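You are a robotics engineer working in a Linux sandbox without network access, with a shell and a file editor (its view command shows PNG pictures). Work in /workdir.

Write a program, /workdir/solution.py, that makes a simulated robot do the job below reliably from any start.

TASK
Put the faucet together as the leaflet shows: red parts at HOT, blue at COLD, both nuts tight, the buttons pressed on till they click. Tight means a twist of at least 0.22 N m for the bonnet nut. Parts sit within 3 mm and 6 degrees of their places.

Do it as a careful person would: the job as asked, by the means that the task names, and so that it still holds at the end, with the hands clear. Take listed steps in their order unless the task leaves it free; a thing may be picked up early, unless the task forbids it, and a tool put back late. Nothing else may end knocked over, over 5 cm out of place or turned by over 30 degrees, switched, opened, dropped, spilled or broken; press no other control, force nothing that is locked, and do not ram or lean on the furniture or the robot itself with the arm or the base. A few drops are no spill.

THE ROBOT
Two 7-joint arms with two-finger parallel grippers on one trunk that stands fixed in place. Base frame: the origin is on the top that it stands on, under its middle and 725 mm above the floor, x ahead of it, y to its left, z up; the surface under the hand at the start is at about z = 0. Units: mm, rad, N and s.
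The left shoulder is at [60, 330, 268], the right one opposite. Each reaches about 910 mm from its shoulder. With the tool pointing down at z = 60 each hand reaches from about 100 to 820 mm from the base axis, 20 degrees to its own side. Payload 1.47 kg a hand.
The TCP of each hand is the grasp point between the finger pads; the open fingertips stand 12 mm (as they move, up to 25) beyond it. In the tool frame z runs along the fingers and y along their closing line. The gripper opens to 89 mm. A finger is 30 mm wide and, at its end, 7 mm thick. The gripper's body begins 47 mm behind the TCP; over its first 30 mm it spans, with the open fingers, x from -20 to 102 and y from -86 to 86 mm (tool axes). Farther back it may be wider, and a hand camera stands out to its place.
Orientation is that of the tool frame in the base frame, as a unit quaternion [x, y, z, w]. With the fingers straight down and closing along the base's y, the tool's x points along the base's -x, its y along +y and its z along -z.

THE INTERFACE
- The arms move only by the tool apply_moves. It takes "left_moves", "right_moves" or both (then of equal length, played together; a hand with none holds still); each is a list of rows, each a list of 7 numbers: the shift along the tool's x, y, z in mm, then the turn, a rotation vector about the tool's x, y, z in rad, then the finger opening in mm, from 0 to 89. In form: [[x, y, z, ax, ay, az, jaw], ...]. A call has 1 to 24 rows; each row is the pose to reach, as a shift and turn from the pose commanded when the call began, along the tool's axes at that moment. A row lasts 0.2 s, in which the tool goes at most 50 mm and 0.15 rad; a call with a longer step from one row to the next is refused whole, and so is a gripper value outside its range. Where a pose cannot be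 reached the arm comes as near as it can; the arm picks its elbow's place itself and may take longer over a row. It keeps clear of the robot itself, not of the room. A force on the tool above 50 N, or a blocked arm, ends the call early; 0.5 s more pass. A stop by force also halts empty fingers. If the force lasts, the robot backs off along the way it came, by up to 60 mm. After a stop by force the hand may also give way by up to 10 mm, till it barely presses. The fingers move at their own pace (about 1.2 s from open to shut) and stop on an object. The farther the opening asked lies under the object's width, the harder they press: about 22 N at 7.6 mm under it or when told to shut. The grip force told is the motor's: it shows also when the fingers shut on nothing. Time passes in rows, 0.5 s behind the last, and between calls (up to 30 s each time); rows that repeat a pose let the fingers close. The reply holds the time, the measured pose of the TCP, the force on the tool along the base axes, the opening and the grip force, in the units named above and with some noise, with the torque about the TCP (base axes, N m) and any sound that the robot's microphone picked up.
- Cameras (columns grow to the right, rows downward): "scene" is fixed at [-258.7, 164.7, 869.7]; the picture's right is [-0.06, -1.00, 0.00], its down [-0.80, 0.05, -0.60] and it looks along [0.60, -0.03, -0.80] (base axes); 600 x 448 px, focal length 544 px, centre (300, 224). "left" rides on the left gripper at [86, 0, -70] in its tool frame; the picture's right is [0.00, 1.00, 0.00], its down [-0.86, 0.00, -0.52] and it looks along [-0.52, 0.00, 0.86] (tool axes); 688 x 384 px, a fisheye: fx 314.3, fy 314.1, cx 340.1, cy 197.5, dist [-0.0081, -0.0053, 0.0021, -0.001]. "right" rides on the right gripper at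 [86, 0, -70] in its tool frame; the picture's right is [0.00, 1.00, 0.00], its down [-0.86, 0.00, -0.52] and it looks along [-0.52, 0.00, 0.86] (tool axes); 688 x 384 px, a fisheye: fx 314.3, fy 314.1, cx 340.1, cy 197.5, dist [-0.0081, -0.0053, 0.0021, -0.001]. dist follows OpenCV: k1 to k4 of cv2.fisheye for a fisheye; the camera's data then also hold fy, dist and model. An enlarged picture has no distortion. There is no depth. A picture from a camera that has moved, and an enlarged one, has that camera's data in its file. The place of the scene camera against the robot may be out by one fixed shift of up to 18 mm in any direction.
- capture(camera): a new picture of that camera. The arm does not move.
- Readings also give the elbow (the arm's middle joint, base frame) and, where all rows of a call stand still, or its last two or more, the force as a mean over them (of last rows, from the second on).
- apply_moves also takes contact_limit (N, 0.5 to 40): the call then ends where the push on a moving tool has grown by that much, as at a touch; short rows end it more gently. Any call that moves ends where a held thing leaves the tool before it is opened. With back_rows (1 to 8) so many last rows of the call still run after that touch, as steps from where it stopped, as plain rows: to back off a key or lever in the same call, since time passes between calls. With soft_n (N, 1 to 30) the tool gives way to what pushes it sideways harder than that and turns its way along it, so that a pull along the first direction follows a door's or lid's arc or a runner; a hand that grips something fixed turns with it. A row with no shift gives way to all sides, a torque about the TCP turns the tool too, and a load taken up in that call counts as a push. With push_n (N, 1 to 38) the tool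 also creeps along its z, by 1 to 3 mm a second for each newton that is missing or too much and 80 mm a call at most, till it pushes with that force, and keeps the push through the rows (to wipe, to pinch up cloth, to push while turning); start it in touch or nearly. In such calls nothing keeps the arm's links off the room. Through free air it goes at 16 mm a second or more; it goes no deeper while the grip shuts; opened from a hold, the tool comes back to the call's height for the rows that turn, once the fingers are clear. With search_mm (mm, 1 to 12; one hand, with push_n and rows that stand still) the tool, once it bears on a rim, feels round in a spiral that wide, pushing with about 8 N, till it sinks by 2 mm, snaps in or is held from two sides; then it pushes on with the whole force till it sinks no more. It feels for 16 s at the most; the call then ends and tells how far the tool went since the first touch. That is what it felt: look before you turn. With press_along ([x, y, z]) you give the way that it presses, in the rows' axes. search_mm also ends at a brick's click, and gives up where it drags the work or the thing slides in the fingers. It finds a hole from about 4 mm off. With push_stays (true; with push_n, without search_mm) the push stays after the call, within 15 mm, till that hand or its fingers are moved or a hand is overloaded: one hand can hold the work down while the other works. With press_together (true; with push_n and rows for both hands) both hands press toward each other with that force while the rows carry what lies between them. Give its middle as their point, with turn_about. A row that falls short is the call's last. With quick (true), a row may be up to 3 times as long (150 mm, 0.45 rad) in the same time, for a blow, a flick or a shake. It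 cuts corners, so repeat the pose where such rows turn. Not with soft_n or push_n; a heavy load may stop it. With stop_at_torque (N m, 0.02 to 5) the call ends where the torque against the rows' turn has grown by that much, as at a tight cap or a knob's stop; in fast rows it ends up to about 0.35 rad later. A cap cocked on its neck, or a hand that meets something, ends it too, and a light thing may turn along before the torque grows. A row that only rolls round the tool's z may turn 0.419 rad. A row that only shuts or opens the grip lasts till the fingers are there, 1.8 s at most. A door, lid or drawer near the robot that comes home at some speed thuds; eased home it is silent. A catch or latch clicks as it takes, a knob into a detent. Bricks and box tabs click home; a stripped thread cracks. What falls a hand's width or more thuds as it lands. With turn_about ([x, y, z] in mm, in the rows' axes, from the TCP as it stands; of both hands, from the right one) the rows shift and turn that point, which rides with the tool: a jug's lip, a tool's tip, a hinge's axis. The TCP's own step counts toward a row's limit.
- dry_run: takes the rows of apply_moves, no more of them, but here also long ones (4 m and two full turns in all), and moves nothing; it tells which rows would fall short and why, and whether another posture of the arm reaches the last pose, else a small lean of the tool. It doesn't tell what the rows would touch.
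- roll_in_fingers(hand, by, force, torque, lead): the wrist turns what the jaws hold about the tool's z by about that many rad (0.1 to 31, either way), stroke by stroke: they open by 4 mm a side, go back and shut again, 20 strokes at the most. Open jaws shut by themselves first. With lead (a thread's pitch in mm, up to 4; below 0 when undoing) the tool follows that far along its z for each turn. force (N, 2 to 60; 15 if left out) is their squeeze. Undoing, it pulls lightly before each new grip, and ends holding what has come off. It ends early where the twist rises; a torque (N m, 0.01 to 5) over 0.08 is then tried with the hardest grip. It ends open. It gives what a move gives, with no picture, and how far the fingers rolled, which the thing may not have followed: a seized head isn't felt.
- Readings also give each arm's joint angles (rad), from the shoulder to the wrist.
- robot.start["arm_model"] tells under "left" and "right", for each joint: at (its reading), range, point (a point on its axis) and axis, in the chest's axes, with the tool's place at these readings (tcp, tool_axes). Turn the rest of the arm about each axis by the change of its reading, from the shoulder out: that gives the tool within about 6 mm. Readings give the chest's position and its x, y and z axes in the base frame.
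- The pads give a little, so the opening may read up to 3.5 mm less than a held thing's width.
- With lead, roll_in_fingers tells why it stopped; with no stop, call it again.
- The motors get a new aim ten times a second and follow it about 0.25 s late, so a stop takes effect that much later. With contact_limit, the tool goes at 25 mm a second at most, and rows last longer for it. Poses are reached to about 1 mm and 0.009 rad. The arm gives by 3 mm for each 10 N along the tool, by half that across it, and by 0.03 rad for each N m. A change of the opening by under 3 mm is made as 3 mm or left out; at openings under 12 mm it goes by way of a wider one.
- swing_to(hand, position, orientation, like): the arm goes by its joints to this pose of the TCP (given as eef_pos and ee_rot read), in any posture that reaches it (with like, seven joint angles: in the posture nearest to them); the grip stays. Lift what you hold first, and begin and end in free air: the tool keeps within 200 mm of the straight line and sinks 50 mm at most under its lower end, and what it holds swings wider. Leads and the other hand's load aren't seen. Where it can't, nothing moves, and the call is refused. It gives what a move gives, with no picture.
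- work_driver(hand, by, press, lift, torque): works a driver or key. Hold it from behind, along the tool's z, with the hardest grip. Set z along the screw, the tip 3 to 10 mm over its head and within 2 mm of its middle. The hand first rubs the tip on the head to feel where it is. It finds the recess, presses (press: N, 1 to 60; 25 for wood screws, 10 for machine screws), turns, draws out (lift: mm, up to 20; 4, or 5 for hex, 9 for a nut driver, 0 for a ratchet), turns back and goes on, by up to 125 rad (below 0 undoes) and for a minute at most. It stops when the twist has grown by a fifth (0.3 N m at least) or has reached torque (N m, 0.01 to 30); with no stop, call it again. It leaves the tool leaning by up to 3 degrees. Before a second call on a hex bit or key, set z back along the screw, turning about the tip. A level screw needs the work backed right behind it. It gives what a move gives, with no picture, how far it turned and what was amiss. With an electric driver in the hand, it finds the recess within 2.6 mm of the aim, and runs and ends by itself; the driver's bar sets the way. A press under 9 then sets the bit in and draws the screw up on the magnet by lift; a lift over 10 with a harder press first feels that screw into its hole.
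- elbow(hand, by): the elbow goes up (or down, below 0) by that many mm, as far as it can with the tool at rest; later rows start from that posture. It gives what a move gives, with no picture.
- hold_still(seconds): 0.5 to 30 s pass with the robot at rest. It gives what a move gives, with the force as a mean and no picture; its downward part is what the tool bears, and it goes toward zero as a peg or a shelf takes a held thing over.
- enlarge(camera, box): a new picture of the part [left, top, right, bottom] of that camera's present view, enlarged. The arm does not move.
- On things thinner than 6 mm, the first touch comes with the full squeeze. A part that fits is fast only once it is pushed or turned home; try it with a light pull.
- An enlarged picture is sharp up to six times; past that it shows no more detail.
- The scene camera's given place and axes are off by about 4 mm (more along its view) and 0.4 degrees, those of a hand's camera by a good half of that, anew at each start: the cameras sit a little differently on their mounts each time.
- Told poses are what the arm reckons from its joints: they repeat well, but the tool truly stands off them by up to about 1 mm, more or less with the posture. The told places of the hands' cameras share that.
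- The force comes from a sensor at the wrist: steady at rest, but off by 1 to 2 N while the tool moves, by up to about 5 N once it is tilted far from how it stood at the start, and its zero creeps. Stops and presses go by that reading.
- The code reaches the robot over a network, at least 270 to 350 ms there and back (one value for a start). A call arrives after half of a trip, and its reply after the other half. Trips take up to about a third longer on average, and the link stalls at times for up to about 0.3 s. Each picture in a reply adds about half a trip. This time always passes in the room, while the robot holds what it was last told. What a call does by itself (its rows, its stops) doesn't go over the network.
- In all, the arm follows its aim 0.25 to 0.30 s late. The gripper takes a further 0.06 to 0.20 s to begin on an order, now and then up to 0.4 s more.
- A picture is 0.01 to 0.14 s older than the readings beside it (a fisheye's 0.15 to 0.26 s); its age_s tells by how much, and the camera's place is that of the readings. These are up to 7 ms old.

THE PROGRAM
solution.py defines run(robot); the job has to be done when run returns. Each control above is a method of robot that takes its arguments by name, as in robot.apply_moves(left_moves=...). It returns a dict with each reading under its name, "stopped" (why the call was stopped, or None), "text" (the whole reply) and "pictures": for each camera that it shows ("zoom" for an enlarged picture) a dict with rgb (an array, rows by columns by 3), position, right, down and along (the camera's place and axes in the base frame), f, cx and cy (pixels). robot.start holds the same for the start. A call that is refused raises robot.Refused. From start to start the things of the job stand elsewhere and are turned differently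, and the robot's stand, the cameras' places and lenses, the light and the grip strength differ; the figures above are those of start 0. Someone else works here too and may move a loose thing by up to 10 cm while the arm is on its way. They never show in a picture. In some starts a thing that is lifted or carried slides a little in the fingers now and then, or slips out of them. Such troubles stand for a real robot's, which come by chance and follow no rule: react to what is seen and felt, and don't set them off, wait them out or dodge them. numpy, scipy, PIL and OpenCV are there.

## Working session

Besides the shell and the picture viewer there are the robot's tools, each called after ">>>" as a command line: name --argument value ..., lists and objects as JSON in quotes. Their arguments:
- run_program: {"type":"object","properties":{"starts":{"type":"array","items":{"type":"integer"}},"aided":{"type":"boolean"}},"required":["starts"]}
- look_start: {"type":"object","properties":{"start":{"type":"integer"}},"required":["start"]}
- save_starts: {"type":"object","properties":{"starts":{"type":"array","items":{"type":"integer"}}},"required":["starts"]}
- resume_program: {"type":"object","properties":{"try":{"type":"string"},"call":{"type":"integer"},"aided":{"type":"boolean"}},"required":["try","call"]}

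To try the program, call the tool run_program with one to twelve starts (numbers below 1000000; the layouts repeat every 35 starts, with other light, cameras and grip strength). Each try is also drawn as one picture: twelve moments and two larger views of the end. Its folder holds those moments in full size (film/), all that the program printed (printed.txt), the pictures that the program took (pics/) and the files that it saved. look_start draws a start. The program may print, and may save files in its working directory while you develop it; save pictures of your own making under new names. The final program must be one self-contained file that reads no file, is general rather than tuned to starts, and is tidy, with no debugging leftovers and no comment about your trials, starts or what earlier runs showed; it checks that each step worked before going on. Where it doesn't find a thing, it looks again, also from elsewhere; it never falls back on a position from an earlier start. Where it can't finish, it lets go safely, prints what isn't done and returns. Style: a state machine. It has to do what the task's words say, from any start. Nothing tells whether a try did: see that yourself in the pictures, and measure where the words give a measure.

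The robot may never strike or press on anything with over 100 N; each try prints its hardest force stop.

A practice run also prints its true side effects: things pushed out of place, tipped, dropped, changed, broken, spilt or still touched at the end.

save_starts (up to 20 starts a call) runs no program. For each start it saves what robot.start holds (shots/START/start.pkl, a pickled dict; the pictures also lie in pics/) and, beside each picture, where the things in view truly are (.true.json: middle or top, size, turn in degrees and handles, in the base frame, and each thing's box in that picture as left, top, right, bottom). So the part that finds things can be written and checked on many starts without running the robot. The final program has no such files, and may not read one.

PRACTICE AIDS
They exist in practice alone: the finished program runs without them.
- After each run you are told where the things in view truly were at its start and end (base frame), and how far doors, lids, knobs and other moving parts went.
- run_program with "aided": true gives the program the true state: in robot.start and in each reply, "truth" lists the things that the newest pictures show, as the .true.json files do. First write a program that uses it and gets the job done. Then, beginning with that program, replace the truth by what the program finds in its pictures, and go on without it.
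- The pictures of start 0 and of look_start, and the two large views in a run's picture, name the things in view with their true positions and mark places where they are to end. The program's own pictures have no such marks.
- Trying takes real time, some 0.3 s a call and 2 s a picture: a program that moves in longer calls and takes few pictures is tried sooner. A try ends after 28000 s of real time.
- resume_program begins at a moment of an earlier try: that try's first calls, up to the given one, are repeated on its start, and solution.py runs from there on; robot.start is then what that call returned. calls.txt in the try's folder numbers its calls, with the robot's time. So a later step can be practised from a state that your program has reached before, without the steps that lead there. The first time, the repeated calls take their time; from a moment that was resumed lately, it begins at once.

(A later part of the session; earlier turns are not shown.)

```bash
cd /workdir/dev; cat p9_job.py
```

```text
# --------------------------------------------------------------------------
# Taking stock of the loose parts
# --------------------------------------------------------------------------

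def locate(part, closeup, place, reach):
    """Sets the pose of a part that lies near the place; returns the match, or None if it isn't there."""
    shape, place = part.looks, at_height(place, part.ground)
    match = closeup.fit_resting(shape, place, shape.rests[shape is ROD.shape:], reach, part.pose)
    note("locate", part, match)  #dev
    part.level = part.ground
    if match.support < 0.8 and match.filled > 0 and shape is part.kind.shape:
        leaning = closeup.fit_leaning(shape, place + 15 * UP, reach)
        foot = leaning.pose.world(shape.points)[:, 2].min()
        note("  leaning", leaning, foot)  #dev
        if leaning.credible() and leaning.support > max(0.8, match.support + 0.15) and -10 < foot - part.ground < 20:
            match = leaning
            if foot < part.ground + 8:
                sight = match.pose.world(shape.middle) - closeup.view.position
                match.pose = match.pose.moved(sight * (part.ground - foot) / sight[2])
            else:
                part.level = foot
    if not match.credible():
        return None
    part.pose = match.pose
    if part.kind is BUTTON and part.level_axis():
        middle = part.middle()
        yaw = read_letter(closeup.view, middle + BUTTON.shape.middle, part.paint)
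        part.lettered = yaw is not None
        axes = spin(yaw) if part.lettered else turn([0.0, math.pi, 0.0])
        part.pose = BUTTON.shape.resting(axes, at_height(middle, part.level))
    return match


def identify(bench, arm, places, kinds, reach, support=0.0):
    """Adds the part of one of these kinds that lies near one of the places; tells whether there is one."""
    size = max(kind.shape.size for kind, _ in kinds)
    closeup = bench.closeup(arm, places[0] + 10 * UP, reach + max(size, 37), kinds[0][1])
    found = []
    for (kind, paint), place in itertools.product(kinds, places):
        part = Part(kind, paint, None, place[2])
        match = locate(part, closeup, place, reach)
        if match and match.support > support and bench.bears(part):
            found.append((match.score + 0.01 * kind.shape.size, part))
    if found:
        part = max(found, key=lambda item: item[0])[1]
        if all(np.linalg.norm(part.middle() - other.middle()) > 14 for other in bench.loose):
            bench.loose.append(part)
            note("found", part, part.middle(), round(math.degrees(part.pose.tilt())))  #dev
    return bool(found)


def take_stock(bench, arm, look, feet):
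    """Adds the things in the arm's wide view to those that are known."""
    for pixel, kinds, area in bench.spot(look, feet):
        places = bench.levels(look.view, pixel)
        if bench.knows(look.view, pixel) or not places:
            continue
        known = area < 2400 and identify(bench, arm, places, kinds, 45 if kinds[0][0] is ROD else 25)
        if not known and kinds[0][1] and area > 1000:
            bench.note_stranger(look.view, pixel)
            note("stranger", look.view.on_level(pixel, 40), area)  #dev


# --------------------------------------------------------------------------
# The job
# --------------------------------------------------------------------------

class Job:
    """Each state does its piece of the work and returns the next state; a Setback leads to recover."""

    STATIONS = ((330, 170, 540), (250, 170, 560), (430, 170, 560))
    PATIENCE = 14
    MARGINS = ((10, 1.5), (3, 0.5), (1, -1.5))
    TORQUES = (0.34, 0.34, 0.34, 0.28)

    def __init__(self, robot):
        self.robot = robot
        self.arms = [Arm(robot, "left", 1), Arm(robot, "right", -1)]
        self.bench = self.mover = self.planner = self.steps = None
        self.arm = self.part = self.grasp = self.margin = self.hint = None
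        self.attempts, self.tight = 0, False
        self.troubles = (Setback, robot.Refused, ValueError, cv2.error)

    @property
    def step(self):
        return self.steps[0]

    # ---- states that look

    def survey(self):
        """Finds the faucet, the leaflet, the block and the parts from above."""
        looks = [Colours(arm.view(arm.lens)) for arm in self.arms]
        for x, y, z in self.STATIONS:
            for arm in 2 * sorted(self.arms, key=lambda arm: arm.sign * arm.tool.origin[1]):
                axes = pointing_down(math.pi, LOOK_DOWN)
                station = Pose([x, arm.sign * y, z] - axes @ arm.mount.origin, axes)
                if np.linalg.norm(station.origin - arm.tool.origin) > 5:
                    with contextlib.suppress(self.robot.Refused):
                        arm.swing(station, arm.posture(station))
            looks += [Colours(arm.capture()) for arm in self.arms]
            faucet, hot = find_faucet(looks) or (None, None)
            leaflet = faucet and find_leaflet(looks, faucet)
            block = faucet and find_block(looks, near(faucet.origin, 600) & ~near(faucet.world([*BOARD_MIDDLE, 0]), 120))
            if leaflet and block:
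                break
        else:
            raise Setback("the faucet, its leaflet or the block isn't in sight")
        note("survey", faucet.origin, math.degrees(faucet.yaw), hot, block.origin, leaflet.origin)  #dev
        self.bench = Bench(faucet, leaflet, block, looks)
        self.mover = Mover(self.robot, self.arms, self.bench)
        self.planner = Planner(self.mover)
        sides = ((hot, "HOT"), (-hot, "COLD"))
        self.steps = [Step(kind, *side) for kind in KINDS[:-1] for side in sides] + [Step(ROD, 0, "the middle")]
        self.bench.note_rod()
        for arm, look in zip(self.arms, looks[-2:]):
            take_stock(self.bench, arm, look, [other.foot() for other in self.arms])
        return self.sight_seats

    def sight_seats(self):
        """Each arm finds the seats from several sides, and with them how its camera sits."""
        for arm in self.arms:
            if arm.faucet is None:
                self.arm = arm
                arm.mount_error, arm.faucet = self.seats_by(arm)
                self.bench.faucet = arm.faucet
        self.look_round(lambda: not self.bench.lacks(), self.bench.faucet.origin, 350, 6)
        return self.choose

    def search(self):
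        """Looks for the step's part, first where it was last."""
        bench = self.bench
        bench.unseen = bench.open_ground.copy()
        hint = bench.faucet.origin if self.hint is None else self.hint
        if self.look_round(self.in_stock, hint, 200, 2) or self.comb() or self.look_round(self.in_stock, hint, 250, 14):
            return self.choose
        self.step.setbacks += 3
        self.step.searches += 1
        raise Setback(f"the part for the {self.step} isn't in sight")

    # ---- states that fetch a part

    def choose(self):
        """Picks out the next part and a grip on it."""
        if not self.steps or self.step.setbacks >= self.PATIENCE:
            return self.finish
        self.bench.allowance, self.margin = self.MARGINS[0]
        hemmed = self.planner.hemmed_in(self.steps)
        self.grasp = hemmed and self.planner.best_grasp([hemmed], None, self.arm, self.margin)
        if self.grasp:
            return self.pick
        parts = [part for part in self.bench.loose if self.step.takes(part)]
        if not parts:
            return self.search
        for self.bench.allowance, self.margin in self.MARGINS:
            self.grasp = self.planner.best_grasp(parts, self.step, self.arm, self.margin)
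            if self.grasp:
                return self.pick
        self.forget(parts[0])
        raise Setback(f"there is no way to grip the {parts[0]}")

    def pick(self):
        """Looks at the part from close by, grips it and lifts it."""
        grasp, step = self.grasp, self.step
        arm, part = self.arm, self.part = grasp.arm, grasp.part
        wanted = step if step.takes(part) else None
        arm.grip(grasp.opening)
        step.shunned.append(grasp)
        self.mover.travel(arm, grasp.hover)
        step.shunned.pop()
        if not part.mounted:
            self.sight_part(grasp)
        grasp = self.grasp = grasp.renewed()
        if not grasp.approach(self.mover.room(part), self.margin - 1) or not self.planner.leads_on(grasp, wanted):
            raise Setback(f"the {part} needs another grip")
        arm.grip(grasp.opening)
        way = arm.way(grasp.tool, 5, grasp.hover)
        reached = arm.follow(arm.way(way[1]) + way[2:] + [grasp.tool], contact_limit=6)
        self.forget(part)
        if not reached:
            step.shunned.append(grasp)
            arm.go(grasp.hover)
            raise Setback(f"the hand didn't get down to the {part}")
        tool = arm.tool
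        arm.grip(0)
        if not (max(0.5, grasp.width - 4.5) < arm.width < grasp.width + 4 or part.kind is CARTRIDGE and 5 < arm.width < 12):
            arm.grip(grasp.opening)
            arm.go(grasp.hover)
            raise Setback(f"the fingers didn't close on the {part}")
        arm.held, arm.held_width, arm.in_hand = part, arm.width, grasp.in_hand(tool)
        self.attempts, self.tight = 0, False
        self.sight_grip(arm)
        if part.looks is not part.kind.shape:
            part.looks, self.bench.rod_in_sleeve = part.kind.shape, False
        arm.go(grasp.hover, step=15)
        return self.insert if wanted and grasp.direct() else self.set_down

    def set_down(self):
        """Puts the held part upright on a free spot, to be gripped anew."""
        arm, part = self.arm, self.part
        self.inspect(arm)
        tools = itertools.islice(self.planner.resting_places(arm, part, arm.in_hand, arm.width), 12)
        tool = next((tool for tool in tools if self.mover.reach(arm, tool.moved(60 * UP))), None)
        if tool is None:
            raise Setback(f"there is no place to set the {part} down")
        arm.follow([tool.moved(z * UP) for z in (35, 20, 14, 11, 8, 6, 4, 2, 0, -1)], contact_limit=3)
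        pose, part.ground, part.level, part.mounted = arm.tool.carrying(arm.in_hand), 0.0, 0.0, False
        if pose.tilt() < part.kind.tipping + 0.1:
            pose = pose.turned(unit(np.cross(pose.axes[:, 2], UP) + 1e-9) * pose.tilt(), pose.world(part.kind.shape.middle))
        part.pose = part.kind.shape.resting(pose.axes, at_height(pose.world(part.kind.shape.middle), 0))
        arm.let_go()
        arm.go(arm.aim.moved(70 * UP), step=20)
        self.bench.loose.append(part)
        self.step.setbacks += 0.5
        return self.choose

    # ---- states that fit a part

    def insert(self):
        """Lowers the held part into or onto its place."""
        arm, kind = self.arm, self.step.kind
        self.attempts += 1
        self.line_up(arm)
        self.inspect(arm)
        tool = self.line_up(arm)
        entry = kind.entry - kind.rest
        heights = {*(entry + np.array([16, 12, 8, 5, 2.5, 0, -2, -4])), *np.arange(-5, 10, 2.0), *np.arange(9, entry, 3.5)}
        arm.go(tool.moved((entry + 20) * UP))
        arm.follow([tool.moved(z * UP) for z in sorted(heights, reverse=True)], contact_limit=4)
        note("excess", self.excess())  #dev
        arm.heard = ""
        if self.excess() > 1.5:
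            arm.push(8, search_mm=4)
            note("excess after search", self.excess())  #dev
            if self.excess() < entry - 2:
                arm.go(Pose(arm.aim.origin, tool.axes), contact_limit=6)
        if self.excess() > {NUT: 3.0, BUTTON: 2.0}.get(kind, 10.0):
            raise Setback(f"the {self.step} doesn't go down")
        if kind is ROD and self.excess() < -2.5 and self.attempts < 3:
            raise Setback("the rod has missed its tube")
        self.part.pose = Pose(self.step.place(arm.faucet, kind.home), tool.axes @ arm.in_hand.axes)
        return {NUT: self.tighten, BUTTON: self.click}.get(kind, self.check)

    def tighten(self):
        """Runs the nut down its thread and twists it tight."""
        arm = self.arm
        arm.push(4, rows=2)
        centred = self.over_place(arm, NUT.rest + NUT.floor)
        if np.linalg.norm(centred.origin - arm.tool.origin) > 2 or arm.aim.tilt() < math.pi - 0.03:
            arm.let_go()
            arm.go(centred, step=3, contact_limit=6)
        self.tight = any(arm.screw(24, torque=torque) for torque in self.TORQUES)
        return self.check

    def loosen(self):
        """Runs a nut that is cocked or slack back off its thread, to be put on anew."""
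        arm, part = self.arm, self.part
        arm.grip(2 * NUT.shape.radius + PLAY)
        arm.go(self.over_place(arm, part.level + NUT.floor), step=5, contact_limit=6)
        arm.screw(-24)
        arm.let_go()
        part.pose, part.level = Pose(self.step.place(arm.faucet, NUT.rest), part.pose.axes), NUT.rest
        raise Setback(f"the {self.step} didn't get tight")

    def click(self):
        """Presses the button on."""
        self.press(self.arm, (9, 13))
        note("heard", self.arm.heard)  #dev
        return self.check

    def check(self):
        """Lets go of the part and feels whether it is home."""
        arm, step, part = self.arm, self.step, self.part
        kind = step.kind
        if arm.held:
            arm.let_go()
        self.mover.rise(arm, kind.home + kind.shape.height + 60)
        log_truth(arm, part, part.pose)  #dev
        excess = self.feel_top(arm)
        note("check", part, "felt", excess)  #dev
        if kind is BUTTON and excess is not None and abs(excess) < 5:
            self.press(arm, (12, 20))
            excess = min(excess, 0.0) if "snap" in arm.heard else excess
        self.mover.rise(arm, CRUISE + 8)
        if excess is None or excess < -4:
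            self.hint = part.middle()
            raise Setback(f"the {step} isn't there")
        if excess < 1.7 and (self.tight or kind is not NUT):
            self.bench.placed.append(part)
            self.steps.pop(0)
            self.hint = None
            return self.choose
        part.pose, part.level, part.mounted = part.pose.moved(excess * UP), kind.home + excess, True
        self.bench.loose.append(part)
        if kind is NUT and part.engaged():
            return self.loosen
        if kind is CARTRIDGE:
            part.pose = part.pose.turned(QUARTER * UP, part.pose.origin)
        raise Setback(f"the {step} sits {excess:.1f} mm high")

    # ---- states for trouble and for the end

    def after(self, setback):
        """The state that follows a setback."""
        print(f"Setback: {setback}.")
        if not self.steps:
            return self.finish
        arm, step = self.arm, self.step
        step.setbacks += 1
        if isinstance(setback, Dropped):
            self.hint, arm.held, arm.heard = arm.tool.carrying(arm.in_hand).origin, None, ""
            if step.takes(self.part) and apart(self.hint, step.place(arm.faucet, 0)) < 10:
                self.part.pose = step.result(arm.faucet).pose
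                return self.check
        return self.recover if step.setbacks < self.PATIENCE else self.give_up

    def recover(self):
        """Gets the hand into free air and takes the step up again."""
        arm = self.arm
        if arm and arm.held:
            self.mover.rise(arm, HOVER)
            return self.insert if 0 < self.attempts < 3 else self.set_down
        if arm:
            self.mover.rise(arm, 100)
        return self.choose if all(arm.faucet for arm in self.arms) else self.sight_seats

    def give_up(self):
        """Sets down what is still held: on a free spot, or else right below the hand."""
        arm = self.arm
        if arm and arm.held:
            with self.whatever_happens():
                self.mover.rise(arm, HOVER)
                self.set_down()
        if arm and arm.held:
            with self.whatever_happens():
                arm.go(Pose(at_height(arm.aim.origin, 0), arm.aim.axes), step=5, contact_limit=3)
            with self.whatever_happens():
                arm.let_go()
        return self.finish

    def finish(self):
        """Takes the hands clear and tells what is left to do."""
        for arm in self.arms if self.bench else ():
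            other = self.mover.other(arm)
            with self.whatever_happens():
                if not arm.parked:
                    self.mover.rise(arm, CRUISE + 8)
                    self.mover.park(arm, self.mover.parking_places(arm, other.solids(other.joints)))
        if self.steps == []:
            print("The faucet is put together.")
        else:
            print("Not done:", ", ".join(map(str, self.steps or ["the whole faucet"])))

    # ---- pieces of the states

    def whatever_happens(self):
        return contextlib.suppress(*self.troubles)

    def in_stock(self):
        return any(map(self.step.takes, self.bench.loose))

    def forget(self, part):
        self.bench.loose.remove(part)
        self.hint = part.middle()

    def seats_by(self, arm):
        """The error in the mount of the arm's camera, and the faucet's frame as that arm finds it."""
        faucet, room, sightings = self.bench.faucet, self.mover.room(), []
        outward = bearing(faucet.origin - arm.chain.shoulder)
        for yaw, height in ((135, 230), (45, 190), (-45, 230), (-135, 190), (-90, 230), (0, 190), (90, 230), (150, 190)):
            tool = Pose(faucet.world([0, 0, height]), pointing_down(outward + arm.sign * math.radians(yaw)))
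            if fits(arm, room, tool, 89, 15) is None:
                continue
            self.mover.travel(arm, tool)
            picture = arm.enlarge(faucet.world([0, 0, SEAT_TOP]), 78)
            view = arm.view(picture)
            for side in (1, -1):
                bore = find_bore(view, faucet.world([0, side * SEAT_OFFSET, SEAT_TOP]), faucet.yaw)
                if bore is not None:
                    sightings.append((picture, arm.tool.axes, side, view.project(bore)))
            found = len(sightings) >= 7 and calibrate(sightings, faucet)
            if found:
                return found
        raise Setback(f"the {arm.name} camera doesn't make out the seats")

    def look_round(self, content, hint, spread, looks):
        """Looks at unseen ground round the hint till content() holds."""
        for _ in range(looks):
            place = None if content() else self.bench.next_sight(hint, spread)
            if place is None:
                break
            next(self.looks_at(place, self.step.searches, 3), None)
        return content()

    def looks_at(self, place, first, count):
        """Looks at the place from one vantage after the other, yielding after each look."""
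        for self.arm, tool in itertools.islice(self.mover.vantages(place, self.arm), first, first + count):
            if self.mover.reach(self.arm, tool):
                self.look(self.arm)
                yield self.arm

    def comb(self):
        """Goes over the wooden tops, where pale parts don't stand out in a wide view."""
        kinds = [(self.step.kind, self.step.paint)]
        for spots, views in zip(self.bench.tops(), (3, 1)):
            for arm in self.looks_at(np.mean(spots, 0), self.step.searches, views):
                for spot in spots:
                    if self.in_stock() or identify(self.bench, arm, [spot], kinds, 48, support=0.7) and self.in_stock():
                        return True
        return False

    def look(self, arm):
        """Takes stock of what the arm's camera shows."""
        bench = self.bench
        arm.grip(89)
        look = Colours(arm.capture())
        block = bench.rod_in_sleeve and ROD in bench.lacks() and find_block([look], near(bench.block.origin, 150))
        if block:
            bench.block = block
            bench.note_rod()
        take_stock(bench, arm, look, [other.foot() for other in self.arms])

    def sight_part(self, grasp):
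        """Renews the pose of the part that the hand hovers over."""
        part, before = grasp.part, grasp.part.pose
        closeup = self.bench.closeup(grasp.arm, part.middle(), part.kind.shape.size + 22, part.paint)
        if locate(part, closeup, part.middle(), 18):
            if abs(part.pose.tilt() - before.tilt()) > 0.5:
                self.step.shunned.append(grasp)
                raise Setback(f"the {part} lies otherwise than it seemed")
        elif not self.step.shuns(part):
            self.step.shunned.append(grasp)
            self.forget(part)
            raise Setback(f"the {part} is no longer where it was")

    def sight_grip(self, arm):
        """Sees how the part has come to sit in the fingers, before it is lifted."""
        shape, expected = arm.held.looks, arm.tool.carrying(arm.in_hand)
        closeup = self.bench.closeup(arm, expected.world(shape.middle), shape.size + 14, arm.held.paint)
        match = closeup.fit_gripped(shape, arm.tool, arm.width, expected)
        note("gripped", match.support, (match.pose.origin - expected.origin) @ arm.tool.axes)  #dev
        if match.support > 0.55:
            arm.in_hand = arm.tool.inverse().carrying(match.pose)

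    def inspect(self, arm):
        """Sees whether the part has slid in the fingers, and how."""
        part, former = arm.held, arm.tool.carrying(arm.in_hand)
        shape, pivot = part.kind.shape, former.world(self.grasp.point)
        closeup = self.bench.closeup(arm, former.world(shape.middle), shape.size + 14, part.paint)
        part.pose = closeup.fit_carried(shape, arm.tool, arm.width, former, pivot)
        log_truth(arm, part, part.pose)  #dev
        note("carried", (part.pose.world(self.grasp.point) - pivot) @ arm.tool.axes, np.degrees(rotvec(part.pose.axes @ former.axes.T) @ arm.tool.axes))  #dev
        arm.in_hand = arm.tool.inverse().carrying(part.pose)

    def line_up(self, arm):
        """Brings the held part over its place; returns the tool's pose that puts it there."""
        goal = self.planner.placing(arm, arm.held, arm.in_hand, arm.width, self.step)
        if goal is None:
            self.attempts = 0
            raise Setback(f"the hand has no room at the {self.step}")
        tool = goal.carrying(arm.in_hand.inverse())
        hover = tool.moved((HOVER - self.step.kind.rest) * UP)
        if np.linalg.norm(hover.origin - arm.aim.origin) > 25 or np.linalg.norm(rotvec(hover.axes.T @ arm.aim.axes)) > 0.3:
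            self.mover.travel(arm, hover)
        return tool

    def excess(self):
        """How far the held part is above the height at which it should come to rest."""
        return self.arm.tool.carrying(self.arm.in_hand).origin[2] - self.step.kind.rest

    def over_place(self, arm, height):
        """The upright pose of the tool with the fingertips at a height over the step's place."""
        return Pose(self.step.place(arm.faucet, height + tip_depth(arm.width)), pointing_down(yaw_of(arm.aim.axes)))

    def feel_top(self, arm):
        """How far the top of the step's part is above its due height, or None if the fingertips meet nothing."""
        kind = self.step.kind
        arm.grip(kind.straddle)
        tool = self.over_place(arm, kind.home + kind.shape.height)
        arm.go(tool.moved(60 * UP))
        met = not arm.follow([tool.moved(z * UP) for z in (*range(55, 9, -5), *range(8, -6, -2))], contact_limit=3)
        return arm.tool.origin[2] - tool.origin[2] if met else None

    def press(self, arm, forces):
        """Presses with one force after the other till a snap is heard."""
        for force in forces:
            if "snap" not in arm.heard:
                arm.push(force, rows=4)


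def run(robot):
    job = Job(robot)
    log_start(job)  #dev
    state = job.survey
    while state:
        note("STATE", getattr(state, "__name__", ""), job.steps and job.step)  #dev
        try:
            state = state()
        except job.troubles as setback:
            if not isinstance(setback, (Setback, robot.Refused)): note(__import__("traceback").format_exc())  #dev
            note("SETBACK", setback)  #dev
            state = job.after(setback)
```

```bash
cd /workdir/dev; cat p4_parts.py
```

```text
# --------------------------------------------------------------------------
# The parts' shapes. A part's frame has its origin in the middle of its foot and z along its axis.
# --------------------------------------------------------------------------

def lathe(*profile, sides=28):
    """Points of a convex body of revolution, from (radius, z) pairs."""
    return np.vstack([circle(radius, z, around(sides)) for radius, z in profile])


def cuboid(low, high):
    return np.array([[x, y, z] for x in (low[0], high[0]) for y in (low[1], high[1])
                     for z in (low[2], high[2])], float)


def square(half, z):
    return circle(half * math.sqrt(2), z, around(4) + QUARTER / 2)


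def handle_arms():
    level = turn([0.0, QUARTER, 0.0])
    pieces = (lathe((4.8, 9), (4.8, 17), sides=12), lathe((4.8, 17), (6.9, 21), (6.9, 25.2), (3.4, 28), sides=12))
    return [("white", (piece @ level.T + 15.0 * UP) @ spin(yaw).T) for yaw in around(4) for piece in pieces]


class Shape:
    """Convex pieces as (colour, points), and flat faces as (colour, points, 1 or -1 for the side that shows).

    Rests are the ways in which it can lie, as (tilt, turn about its own axis); period is the
    turn after which it looks the same, 0 if it is round."""

    def __init__(self, pieces, faces=(), rests=(), period=0.0):
        self.pieces, self.faces, self.period = pieces, faces, period
        self.rests = [(0.0, 0.0)] + [tuple(np.radians(rest)) for rest in rests]
        self.points = np.vstack([points for _, points in pieces])
        self.height = self.points[:, 2].max()
        self.radius = np.hypot(self.points[:, 0], self.points[:, 1]).max()
        self.middle = self.height / 2 * UP
        self.size = np.linalg.norm(self.points - self.middle, axis=1).max()
        self.colours = {colour for colour, _ in pieces}

    def resting(self, axes, place):
        """Its pose with these axes and its middle over the place, on the level of that place."""
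        offset = axes @ self.middle
        return Pose(place - at_height(offset, (self.points @ axes[2]).min()), axes)


ROD_PIECES = [("metal", lathe((2.1, 0), (2.1, 62), sides=12)),
              ("metal", lathe((2.1, 62), (6.8, 66.5), (6.9, 76.5), (4.6, 80)))]
SHAPES = {
    "cartridge": Shape(
        [("white", lathe((9.0, 0), (10.0, 1.5), (10.0, 20.5))),
         ("white", lathe((10.0, 20.5), (10.0, 24))),
         ("paint", cuboid((-2.5, 10, 20.5), (2.5, 13.7, 24))),
         ("paint", cuboid((-2.5, -13.7, 20.5), (2.5, -10, 24))),
         ("paint", lathe((13.9, 24), (13.9, 26.5))),
         ("paint", lathe((9.6, 26.5), (9.6, 38.5), (8.6, 39.5))),
         ("brass", np.vstack([square(4, 39.5), square(4, 66.5), square(3, 69)]))],
        [("brass", square(3, 69), 1)],
        [(102, 0), (102, 90), (81, 0), (81, 90)], math.pi),
    "nut": Shape(
        [("brass", lathe((19.3, 0), (19.2, 11.5), (19.0, 14.3)))],
        [("brass", lathe((18.7, 14.4)), 1), ("hole", lathe((10.5, 14.4)), 1),
         ("brass", lathe((16.0, 0)), -1), ("hole", lathe((10.5, 12.3)), -1)],
        [(180, 0), (90, 0)]),
    "handle": Shape(
        [("white", lathe((12.0, 0), (11.9, 23.5), (11.3, 24)))] + handle_arms(),
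        [("hole", square(4.3, 24), 1), ("hole", square(4.3, 0), -1)],
        [(180, 0), (48, 45), (101, 45), (90, 0)], QUARTER),
    "button": Shape(
        [("paint", lathe((9.4, 0), (9.3, 9.8), (7.3, 12.3)))],
        [("letter", lathe((5.5, 12.3)), 1)],
        [(180, 0), (90, 0)]),
    "rod": Shape(ROD_PIECES, rests=[(86, 0)]),
    "rod in sleeve": Shape([("brass", lathe((6.0, 19), (6.0, 35)))] + [("metal", lathe((2.1, 35), (2.1, 62)))] + ROD_PIECES[1:]),
}


# --------------------------------------------------------------------------
# Fitting a shape to an enlarged picture: coarsely by colours and edges, then finely by edges
# --------------------------------------------------------------------------

def fill_hull(canvas, pixels, value):
    hull = cv2.convexHull(np.round(np.clip(pixels, -2000, 4000) * 16).astype(np.int32))
    cv2.fillConvexPoly(canvas, hull, value, cv2.LINE_8, 4)


def render(shape, pose, view):
    """The pieces and faces that show, from far to near, and a picture of their numbers (from 1)."""
    eye = pose.local(view.position)

    def depth(piece):
        middle = piece[1].mean(0)
        return round(abs(middle[2] - eye[2]), 1), np.linalg.norm(middle - eye)

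    layers = sorted(shape.pieces, key=depth, reverse=True)
    layers += [(colour, points) for colour, points, side in shape.faces
               if side * unit(eye - points[0])[2] > (0.6 if side < 0 < points[0, 2] else 0)]
    canvas = np.zeros(view.rgb.shape[:2], np.uint8)
    for number, (_, points) in enumerate(layers, 1):
        fill_hull(canvas, view.project(pose.world(points)), number)
    return layers, canvas


def outline(shape, pose, view):
    """Points on the part's visible edges, with the edges' outward normals in the picture."""
    layers, canvas = render(shape, pose, view)
    names = np.array([""] + [colour for colour, _ in layers])
    spacing = max(3.0, 0.7 * view.scale(pose.origin))
    found, normals = [np.zeros((0, 3))], [np.zeros((0, 2))]
    for number, (colour, points) in enumerate(layers, 1):
        world = pose.world(points)
        pixels = view.project(world)
        corners = cv2.convexHull(pixels.astype(np.float32), returnPoints=False).ravel()
        ring = np.append(corners, corners[0])
        length = np.append(0, np.cumsum(np.linalg.norm(np.diff(pixels[ring], axis=0), axis=1)))
        marks = np.arange(spacing / 2, min(length[-1], 4000), spacing)
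        if colour == "letter" or not len(marks):
            continue
        side = np.searchsorted(length, marks) - 1
        share = ((marks - length[side]) / (length[side + 1] - length[side]))[:, None]
        spots = world[ring[side]] * (1 - share) + world[ring[side + 1]] * share
        outward = unit((pixels[ring[side + 1]] - pixels[ring[side]])[:, ::-1] * [1, -1])
        at = view.project(spots)
        inner, outer = (canvas[tuple(np.clip(np.round(at + step * outward), 0, view.size - 1).astype(int).T[::-1])]
                        for step in (-2, 2))
        shows = view.shows(at, 8) & (inner == number) & (outer < number)
        if number <= len(shape.pieces):
            shows &= names[outer] != colour
        found.append(spots[shows])
        normals.append(outward[shows])
    return np.vstack(found), np.vstack(normals)


def ramp(values, middle, width):
    return np.clip((values - middle) / width, -1, 1)


def evidence(view, paint, fingers, wood):
    """For each colour of the shapes, how much each pixel speaks for it (1) or against it (-1)."""
    colours = Colours(view, table_grey(view.rgb[~fingers]))
    red, green, blue = cv2.split(colours.level)
    value = colours.value
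    warmth = (red - blue) / (red + 0.15)
    dazzle = ramp(view.rgb[..., 1].astype(np.float32), 238, 12)
    glare = np.minimum(np.maximum(dazzle, ramp(value, 2.4, 0.4)), ramp(green - blue, 0.08 * value, 0.1))
    white = np.minimum(np.maximum(ramp(value, 1.3, 0.3), -0.6), -ramp(colours.chroma, 0.33, 0.1))
    brass = np.maximum(np.minimum(ramp(warmth, 0.42, 0.12), ramp(green - blue, 0.2 * (red - blue), 0.05)), glare)
    tint = (red - 1.3 * np.maximum(green, blue)) / (red + 0.15) if paint == "red" else (
        (blue - 0.5 * (red + green)) / (blue + 0.15) - 0.1)
    metal = 0.6 * np.maximum(ramp(value, 1.25, 0.2), -0.3 * ramp(value, 0.6, 0.3).clip(0))
    white, metal = np.where(wood, np.minimum(white, 0.25), white), np.where(wood, 0, metal)
    brass = np.where(wood, np.minimum(brass, np.maximum(ramp(colours.chroma, 0.55, 0.1), -0.3)), brass)
    brass = np.maximum(brass, -np.clip(np.minimum((value - 0.3) / 0.4, -dazzle), 0, 1))
    maps = {"white": white, "brass": brass, "metal": metal,
            "paint": ramp(tint, 0.15, 0.1), "hole": -0.5 * np.maximum(white, brass), "letter": np.full_like(value, 0.3)}
    return {name: np.where(fingers & (value < 0.5), 0, chart).astype(np.float32) for name, chart in maps.items()}


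def grain(image):
    """The edges of a picture with several channels: two channels for their direction, and their strength."""
    x, y = (np.atleast_3d(cv2.Sobel(image, cv2.CV_32F, *order, scale=0.125)) for order in ((1, 0), (0, 1)))
    return np.dstack([(x * x - y * y).sum(2), (2 * x * y).sum(2)]), (x * x + y * y).sum(2)[..., None]


def freedom(shift=(0, 0, 0), rotation=(0, 0, 0)):
    return np.concatenate([shift, rotation])


class Match:
    """A shape's pose in a picture, with how well its edges, its colours and its surroundings agree."""

    def __init__(self, shape, pose, support=0.0, filled=-1.0, alone=-1.0, shown=0.0):
        self.shape, self.pose, self.support, self.filled, self.alone = shape, pose, support, filled, alone
        self.score = support * (0.7 + 0.3 * shown) + 0.35 * filled + 0.25 * alone

    def credible(self):
        if "metal" in self.shape.colours:
            return self.support > 0.55 and self.filled > 0
        return self.support > 0.45 and self.filled > 0.2 and self.alone > 0.2

    def __str__(self):  #dev
        return "[%s tilt %.0f yaw %.1f sup %.2f fill %.2f alone %.2f]" % (self.pose.world(self.shape.middle).round(1), math.degrees(self.pose.tilt()), math.degrees(bearing(self.pose.axes[:, 0])), self.support, self.filled, self.alone)  #dev


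class Closeup:
    """An enlarged view in which to fit shapes.

    fingers, wood and known are masks of the fingers, of the board and block, and of things that are
    not sought; screens is the room whose solids may stand between the camera and a part."""

    def __init__(self, view, paint, fingers, wood, known, screens):
        self.view, self.small, self.fingers, self.screens = view, view.reduced(4), fingers, screens
        self.logs = np.log(cv2.GaussianBlur(view.rgb.astype(np.float32), (0, 0), 1.2) + 14)
        size = tuple(self.small.size.tolist())
        fingers, wood, known = (cv2.resize(mask.astype(np.uint8), size) > 0 for mask in (fingers, wood, known))
        direction, strength = grain(np.log(self.small.rgb.astype(np.float32) + 14))
        self.maps = evidence(self.small, paint, fingers, wood)
        self.maps["edges"] = cv2.GaussianBlur(direction / (strength + 0.004), (0, 0), 0.6)
        for chart in self.maps.values():
            chart[known] = np.minimum(chart[known], 0) * (chart.ndim == 2)

    def slide(self, shape, pose, normal, reach):
        """The best score and pose when the part slides by up to reach in the plane with that normal."""
        view, middle = self.small, pose.world(shape.middle)
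        layers, canvas = render(shape, pose, view)
        left, top, width, height = cv2.boundingRect(cv2.dilate(canvas, np.ones((5, 5))))
        if width == 0:
            return -np.inf, pose
        names = np.array([""] + [colour for colour, _ in layers])[canvas[top:top + height, left:left + width]]
        scale = view.scale(middle)
        patterns = {colour: (names == colour).astype(np.float32) / scale ** 2 for colour, _ in layers}
        direction, strength = grain(cv2.GaussianBlur(np.dstack([names == colour for colour in {"", *shape.colours}]).astype(np.float32), (0, 0), 0.7))
        patterns["edges"] = 4 * direction / np.sqrt(2 * strength + 1e-6) / scale
        pad, score = max(1, int(reach * scale)), 0.0
        for name, pattern in patterns.items():
            area = cv2.copyMakeBorder(self.maps[name], *[pad] * 4, cv2.BORDER_CONSTANT)
            area = area[top:top + height + 2 * pad, left:left + width + 2 * pad]
            score = score + cv2.matchTemplate(area, pattern.astype(np.float32), cv2.TM_CCORR)
        row, column = np.unravel_index(np.argmax(score), score.shape)
        ray = view.rays(view.project(middle) + [column - pad, row - pad])
        found = view.position + ray * ((middle - view.position) @ normal) / (ray @ normal)
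        return score[row, column], pose.moved(found - middle)

    def in_sight(self, points):
        """Which points neither the fingers nor the furniture hide."""
        sight = points[:, None] + unit(self.view.position - points)[:, None] * np.geomspace(5, 120, 12)[:, None]
        screened = self.screens.distances(sight.reshape(-1, 3)).reshape(len(points), 12).min(1) < -2
        return ~screened & (sample(self.fingers, self.view.project(points)) == 0)

    def refine(self, shape, pose, freedoms, visible=None):
        """The match at which the part's edges lie on the picture's.

        Each freedom is (shift, turn about the part's middle) of the size that is to be expected."""
        view, freedoms = self.view, np.array(freedoms, float)
        total, support = np.zeros(len(freedoms)), 0.0
        for reach in (2.0, 1.0, 0.8):
            points, normals = outline(shape, pose, view)
            shown = (visible or self.in_sight)(points)
            if shown.sum() < 20:
                return Match(shape, pose)
            points, normals, middle = points[shown], normals[shown], pose.world(shape.middle)
            scale, pixels = view.scale(middle), view.project(points)
            steps = np.arange(-reach - 0.2, reach + 0.21, 0.1)
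            profile = sample(self.logs, pixels[:, None] + normals[:, None] * steps[:, None] * scale)
            slope = np.linalg.norm(profile[:, 4:] - profile[:, :-4], axis=2)
            peaks = np.where(slope >= ndimage.maximum_filter1d(slope, 5, axis=1), slope, 0)
            peaks[:, [0, -1]] = 0
            strength = np.clip(peaks - 0.06, 0, 0.5)
            nudged = [points + 0.01 * (free[:3] + np.cross(free[3:], points - middle)) for free in freedoms]
            motion = np.sum((view.project(nudged) - pixels) * normals, 2).T / (0.01 * scale)
            change = np.zeros(len(freedoms))
            for blur in np.geomspace(0.6 * reach, 0.25, 14):
                pull = strength * np.exp(-0.5 * ((steps[2:-2] - (motion @ change)[:, None]) / blur) ** 2)
                weight = pull.sum(1)
                target = pull @ steps[2:-2] / (weight + 1e-9)
                trust = weight / (weight + 0.08)
                change = np.linalg.solve(motion.T @ (motion * trust[:, None]) + np.eye(len(freedoms)),
                                         motion.T @ (trust * target) - total)
            total += change
            step = change @ freedoms
            pose = pose.turned(step[3:], middle).moved(step[:3])
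            support = np.sum(weight > 0.03) / max(len(points), 0.6 * len(shown))
        return Match(shape, pose, support, *self.colouring(shape, pose), shown.mean())

    def colouring(self, shape, pose):
        """How well the colours fill the part's outline, and whether they end there (both at most 1)."""
        layers, canvas = render(shape, pose, self.small)
        names = np.array([""] + [colour for colour, _ in layers])[canvas]
        inside = np.concatenate([self.maps[colour][names == colour] for colour in shape.colours])
        gap = cv2.distanceTransform((canvas == 0).astype(np.uint8), cv2.DIST_L2, 3) / self.small.scale(pose.origin)
        outside = np.max([self.maps[colour] for colour in shape.colours], 0)[(gap > 1.5) & (gap < 5)]
        if not len(inside) or not len(outside):
            return -1.0, -1.0
        return inside.sum() / (np.abs(inside).sum() + 0.1 * len(inside)), 1 - 2 * np.mean(outside > 0.3)

    def fit_resting(self, shape, place, rests, reach, former=None):
        """The best match of a part that rests near the place, on the level of that place."""
        starts = [] if former is None else [former, self.slide(shape, former, UP, reach)[1]]
        for tilt, roll in rests:
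            lying = math.sin(tilt) > 0.01
            span = 2 * math.pi if lying else shape.period
            axes = turn([0.0, tilt, 0.0]) @ spin(roll)
            trials = [self.slide(shape, shape.resting(spin(yaw) @ axes, place), UP, reach)
                      for yaw in np.arange(0, span + 1e-6, math.radians(12))[:-1 if span else 1]]
            for _, pose in sorted(trials, key=lambda trial: -trial[0])[:3 if "metal" in shape.colours else 1]:
                nearby = [self.slide(shape, pose.turned(change * UP, pose.world(shape.middle)), UP, 4)
                          for change in (np.radians([-8, -4, 0, 4, 8]) if span else [0.0])]
                starts.append(max(nearby, key=lambda trial: trial[0])[1])
        matches = []
        for pose in starts:
            free, axis = [freedom((2, 0, 0)), freedom((0, 2, 0))], pose.axes[:, 2]
            if shape.period or math.sin(pose.tilt()) > 0.01:
                free.append(freedom(rotation=0.2 * UP))
            if shape.period == math.pi and math.sin(pose.tilt()) > 0.5:
                free += [freedom(rotation=0.06 * np.cross(UP, axis)), freedom(rotation=0.2 * axis)]
            matches.append(self.refine(shape, pose, free))
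        return max(matches, key=lambda match: match.score)

    def fit_leaning(self, shape, middle, reach):
        """The best match of a part that lies any way round near that middle."""
        rolls = np.arange(3) * QUARTER / 3 if shape.period == QUARTER else [0.0]
        trials = []
        for tilt, roll in itertools.product(np.radians(np.arange(10, 180, 20)), rolls):
            for yaw in around(round(22 * math.sin(tilt))):
                axes = spin(yaw) @ turn([0.0, tilt, 0.0]) @ spin(roll)
                trials.append(self.slide(shape, Pose(middle - axes @ shape.middle, axes), UP, reach))
        depth = unit(middle - self.view.position)
        free = [*(freedom(2 * axis) for axis in np.eye(3)), freedom(10 * depth)]
        matches = []
        for _, pose in sorted(trials, key=lambda trial: -trial[0])[:8]:
            for _ in range(2):
                turns = [freedom(rotation=0.2 * axis) for axis in pose.axes.T[:3 if shape.period else 2]]
                matches.append(self.refine(shape, pose, free + turns))
                pose = matches[-1].pose
        return max(matches, key=lambda match: match.score)

    def fit_gripped(self, shape, tool, width, pose, freedoms=None):
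        """The match of a part between the pads; unless told otherwise it may only be off across them."""
        across, closing, _ = tool.axes.T
        freedoms = [*(freedoms or [freedom(1.5 * across)]), freedom(0.6 * closing),
                    freedom(rotation=0.05 * (shape.period == QUARTER) * pose.axes[:, 2])]

        def visible(points):
            between = np.abs(tool.local(points)[:, 1]) < width / 2 - 0.5
            return between | (sample(self.fingers, self.view.project(points)) == 0)

        return self.refine(shape, pose, freedoms, visible)

    def fit_carried(self, shape, tool, width, former, pivot):
        """The pose of a part that may have sagged, or slid any way, from its former pose between the pads."""
        across, closing, along = tool.axes.T
        steady = self.fit_gripped(shape, tool, width, former)
        drift = np.linalg.norm(steady.pose.origin - former.origin)
        note("steady", steady.support, (steady.pose.origin - former.origin) @ tool.axes)  #dev
        if steady.support > 0.75 and drift < 1.5:
            return steady.pose
        options = [(steady, 0.05 * max(0.0, drift - 1.5))]
        tilting = freedom(np.cross(0.1 * closing, former.world(shape.middle) - pivot), 0.1 * closing)
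        starts = [former.turned(tilt * closing, pivot).moved(-depth * UP)
                  for tilt in np.radians(np.arange(-48, 49, 4)) for depth in np.arange(-3, 17, 1.5)]
        trials = [(self.slide(shape, start, along, 1)[0], start) for start in starts]
        for _, start in [(0, former), *sorted(trials, key=lambda trial: -trial[0])[:5]]:
            options.append((self.fit_gripped(shape, tool, width, start, [freedom(3 * UP), tilting]), 0.04))
        trials = [self.slide(shape, start, along, 12) for start in starts[::3]]
        for _, start in sorted(trials, key=lambda trial: -trial[0])[:4]:
            free = [freedom(3 * across), freedom(3 * along), tilting]
            options.append((self.fit_gripped(shape, tool, width, start, free), 0.15))
        options = [(match.support + 0.1 * match.filled - doubt - 0.15 * np.linalg.norm(rotvec(match.pose.axes @ former.axes.T)), match)
                   for match, doubt in options if match.support > 0.55]
        for score, match in options: note("   option", score, match, (match.pose.world(former.local(pivot)) - pivot) @ tool.axes)  #dev
        return max(options, key=lambda option: option[0])[1].pose if options else former


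def letter_h(right, up):
    return (np.abs(right) < 3.85) & (np.abs(up) < 4.4) & ((np.abs(right) > 1.95) | (np.abs(up) < 0.8))


def letter_c(right, up):
    ring = (np.hypot(right / 4.2, up / 4.5) < 1) & (np.hypot(right / 2.35, up / 3.0) > 1)
    return ring & (np.abs(up - 0.15) > 0.4 * right + 0.45 * np.sign(right))


def read_letter(view, top, paint):
    """The yaw from which the letter on a button's top reads upright, or None if it shows no letter."""
    def disc(radius, step):
        x, y = np.meshgrid(*[np.arange(-radius, radius + step / 2, step)] * 2)
        return np.dstack([x, y, 0 * x])[np.hypot(x, y) <= radius]

    def standard(rows):
        return unit(rows - rows.mean(1, keepdims=True) + 1e-9)

    spots, yaws, letter = disc(6.0, 0.2), around(360), letter_h if paint == "red" else letter_c
    rgb = sample(view.rgb.astype(np.float32), view.project(top + disc(2.0, 0.2)[:, None] + spots))
    patterns = np.array([letter(spots @ heading(yaw + QUARTER), -spots @ heading(yaw)) for yaw in yaws], float)
    fits = (standard(rgb.min(-1) / (rgb.max(-1) + 8)) @ standard(patterns).T).max(0)
    note("letter", paint, fits.max(), np.degrees(yaws[np.argmax(fits)]))  #dev
    return yaws[np.argmax(fits)] if fits.max() > 0.6 else None


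def find_bore(view, guess, yaw):
    """The middle of a seat's dark opening near the guess, or None."""
    rgb = cv2.GaussianBlur(view.rgb.astype(np.float32), (0, 0), 1.0)
    glow = np.sqrt(np.maximum(rgb[..., 0] - 0.5 * rgb[..., 2], 0) + 6)
    angles = around(90)
    spokes = circle(1.0, 0.0, yaw + angles[np.abs(np.sin(angles)) > 0.4])
    steps = np.arange(-11, 11.1, 0.5)
    middles = guess + np.dstack([*np.meshgrid(steps, steps), np.zeros((len(steps), len(steps)))]).reshape(-1, 3)
    inner, outer = (sample(glow, view.project(middles[:, None] + r * spokes)) for r in (SEAT_BORE - 1, SEAT_BORE + 1))
    middle = middles[np.argmax(np.minimum(outer - inner, 4).mean(1))]
    radii = SEAT_BORE + np.arange(-1.5, 1.51, 0.1)
    for _ in range(2):
        slope = np.gradient(sample(glow, view.project(middle + spokes[:, None] * radii[:, None])), axis=1)
        peak = np.maximum(slope - 0.6 * slope.max(1, keepdims=True), 0) + 1e-9
        edge = peak @ radii / peak.sum(1)
        fit = least_squares(lambda p: spokes[:, :2] @ p[:2] + p[2] - edge, [0, 0, SEAT_BORE], loss="cauchy", f_scale=0.1)
        middle = middle + [fit.x[0], fit.x[1], 0]
    note("bore", fit.x[2], np.mean(np.abs(fit.fun) < 0.3))  #dev
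    return middle if np.mean(np.abs(fit.fun) < 0.3) > 0.55 and abs(fit.x[2] - SEAT_BORE) < 0.8 else None
```

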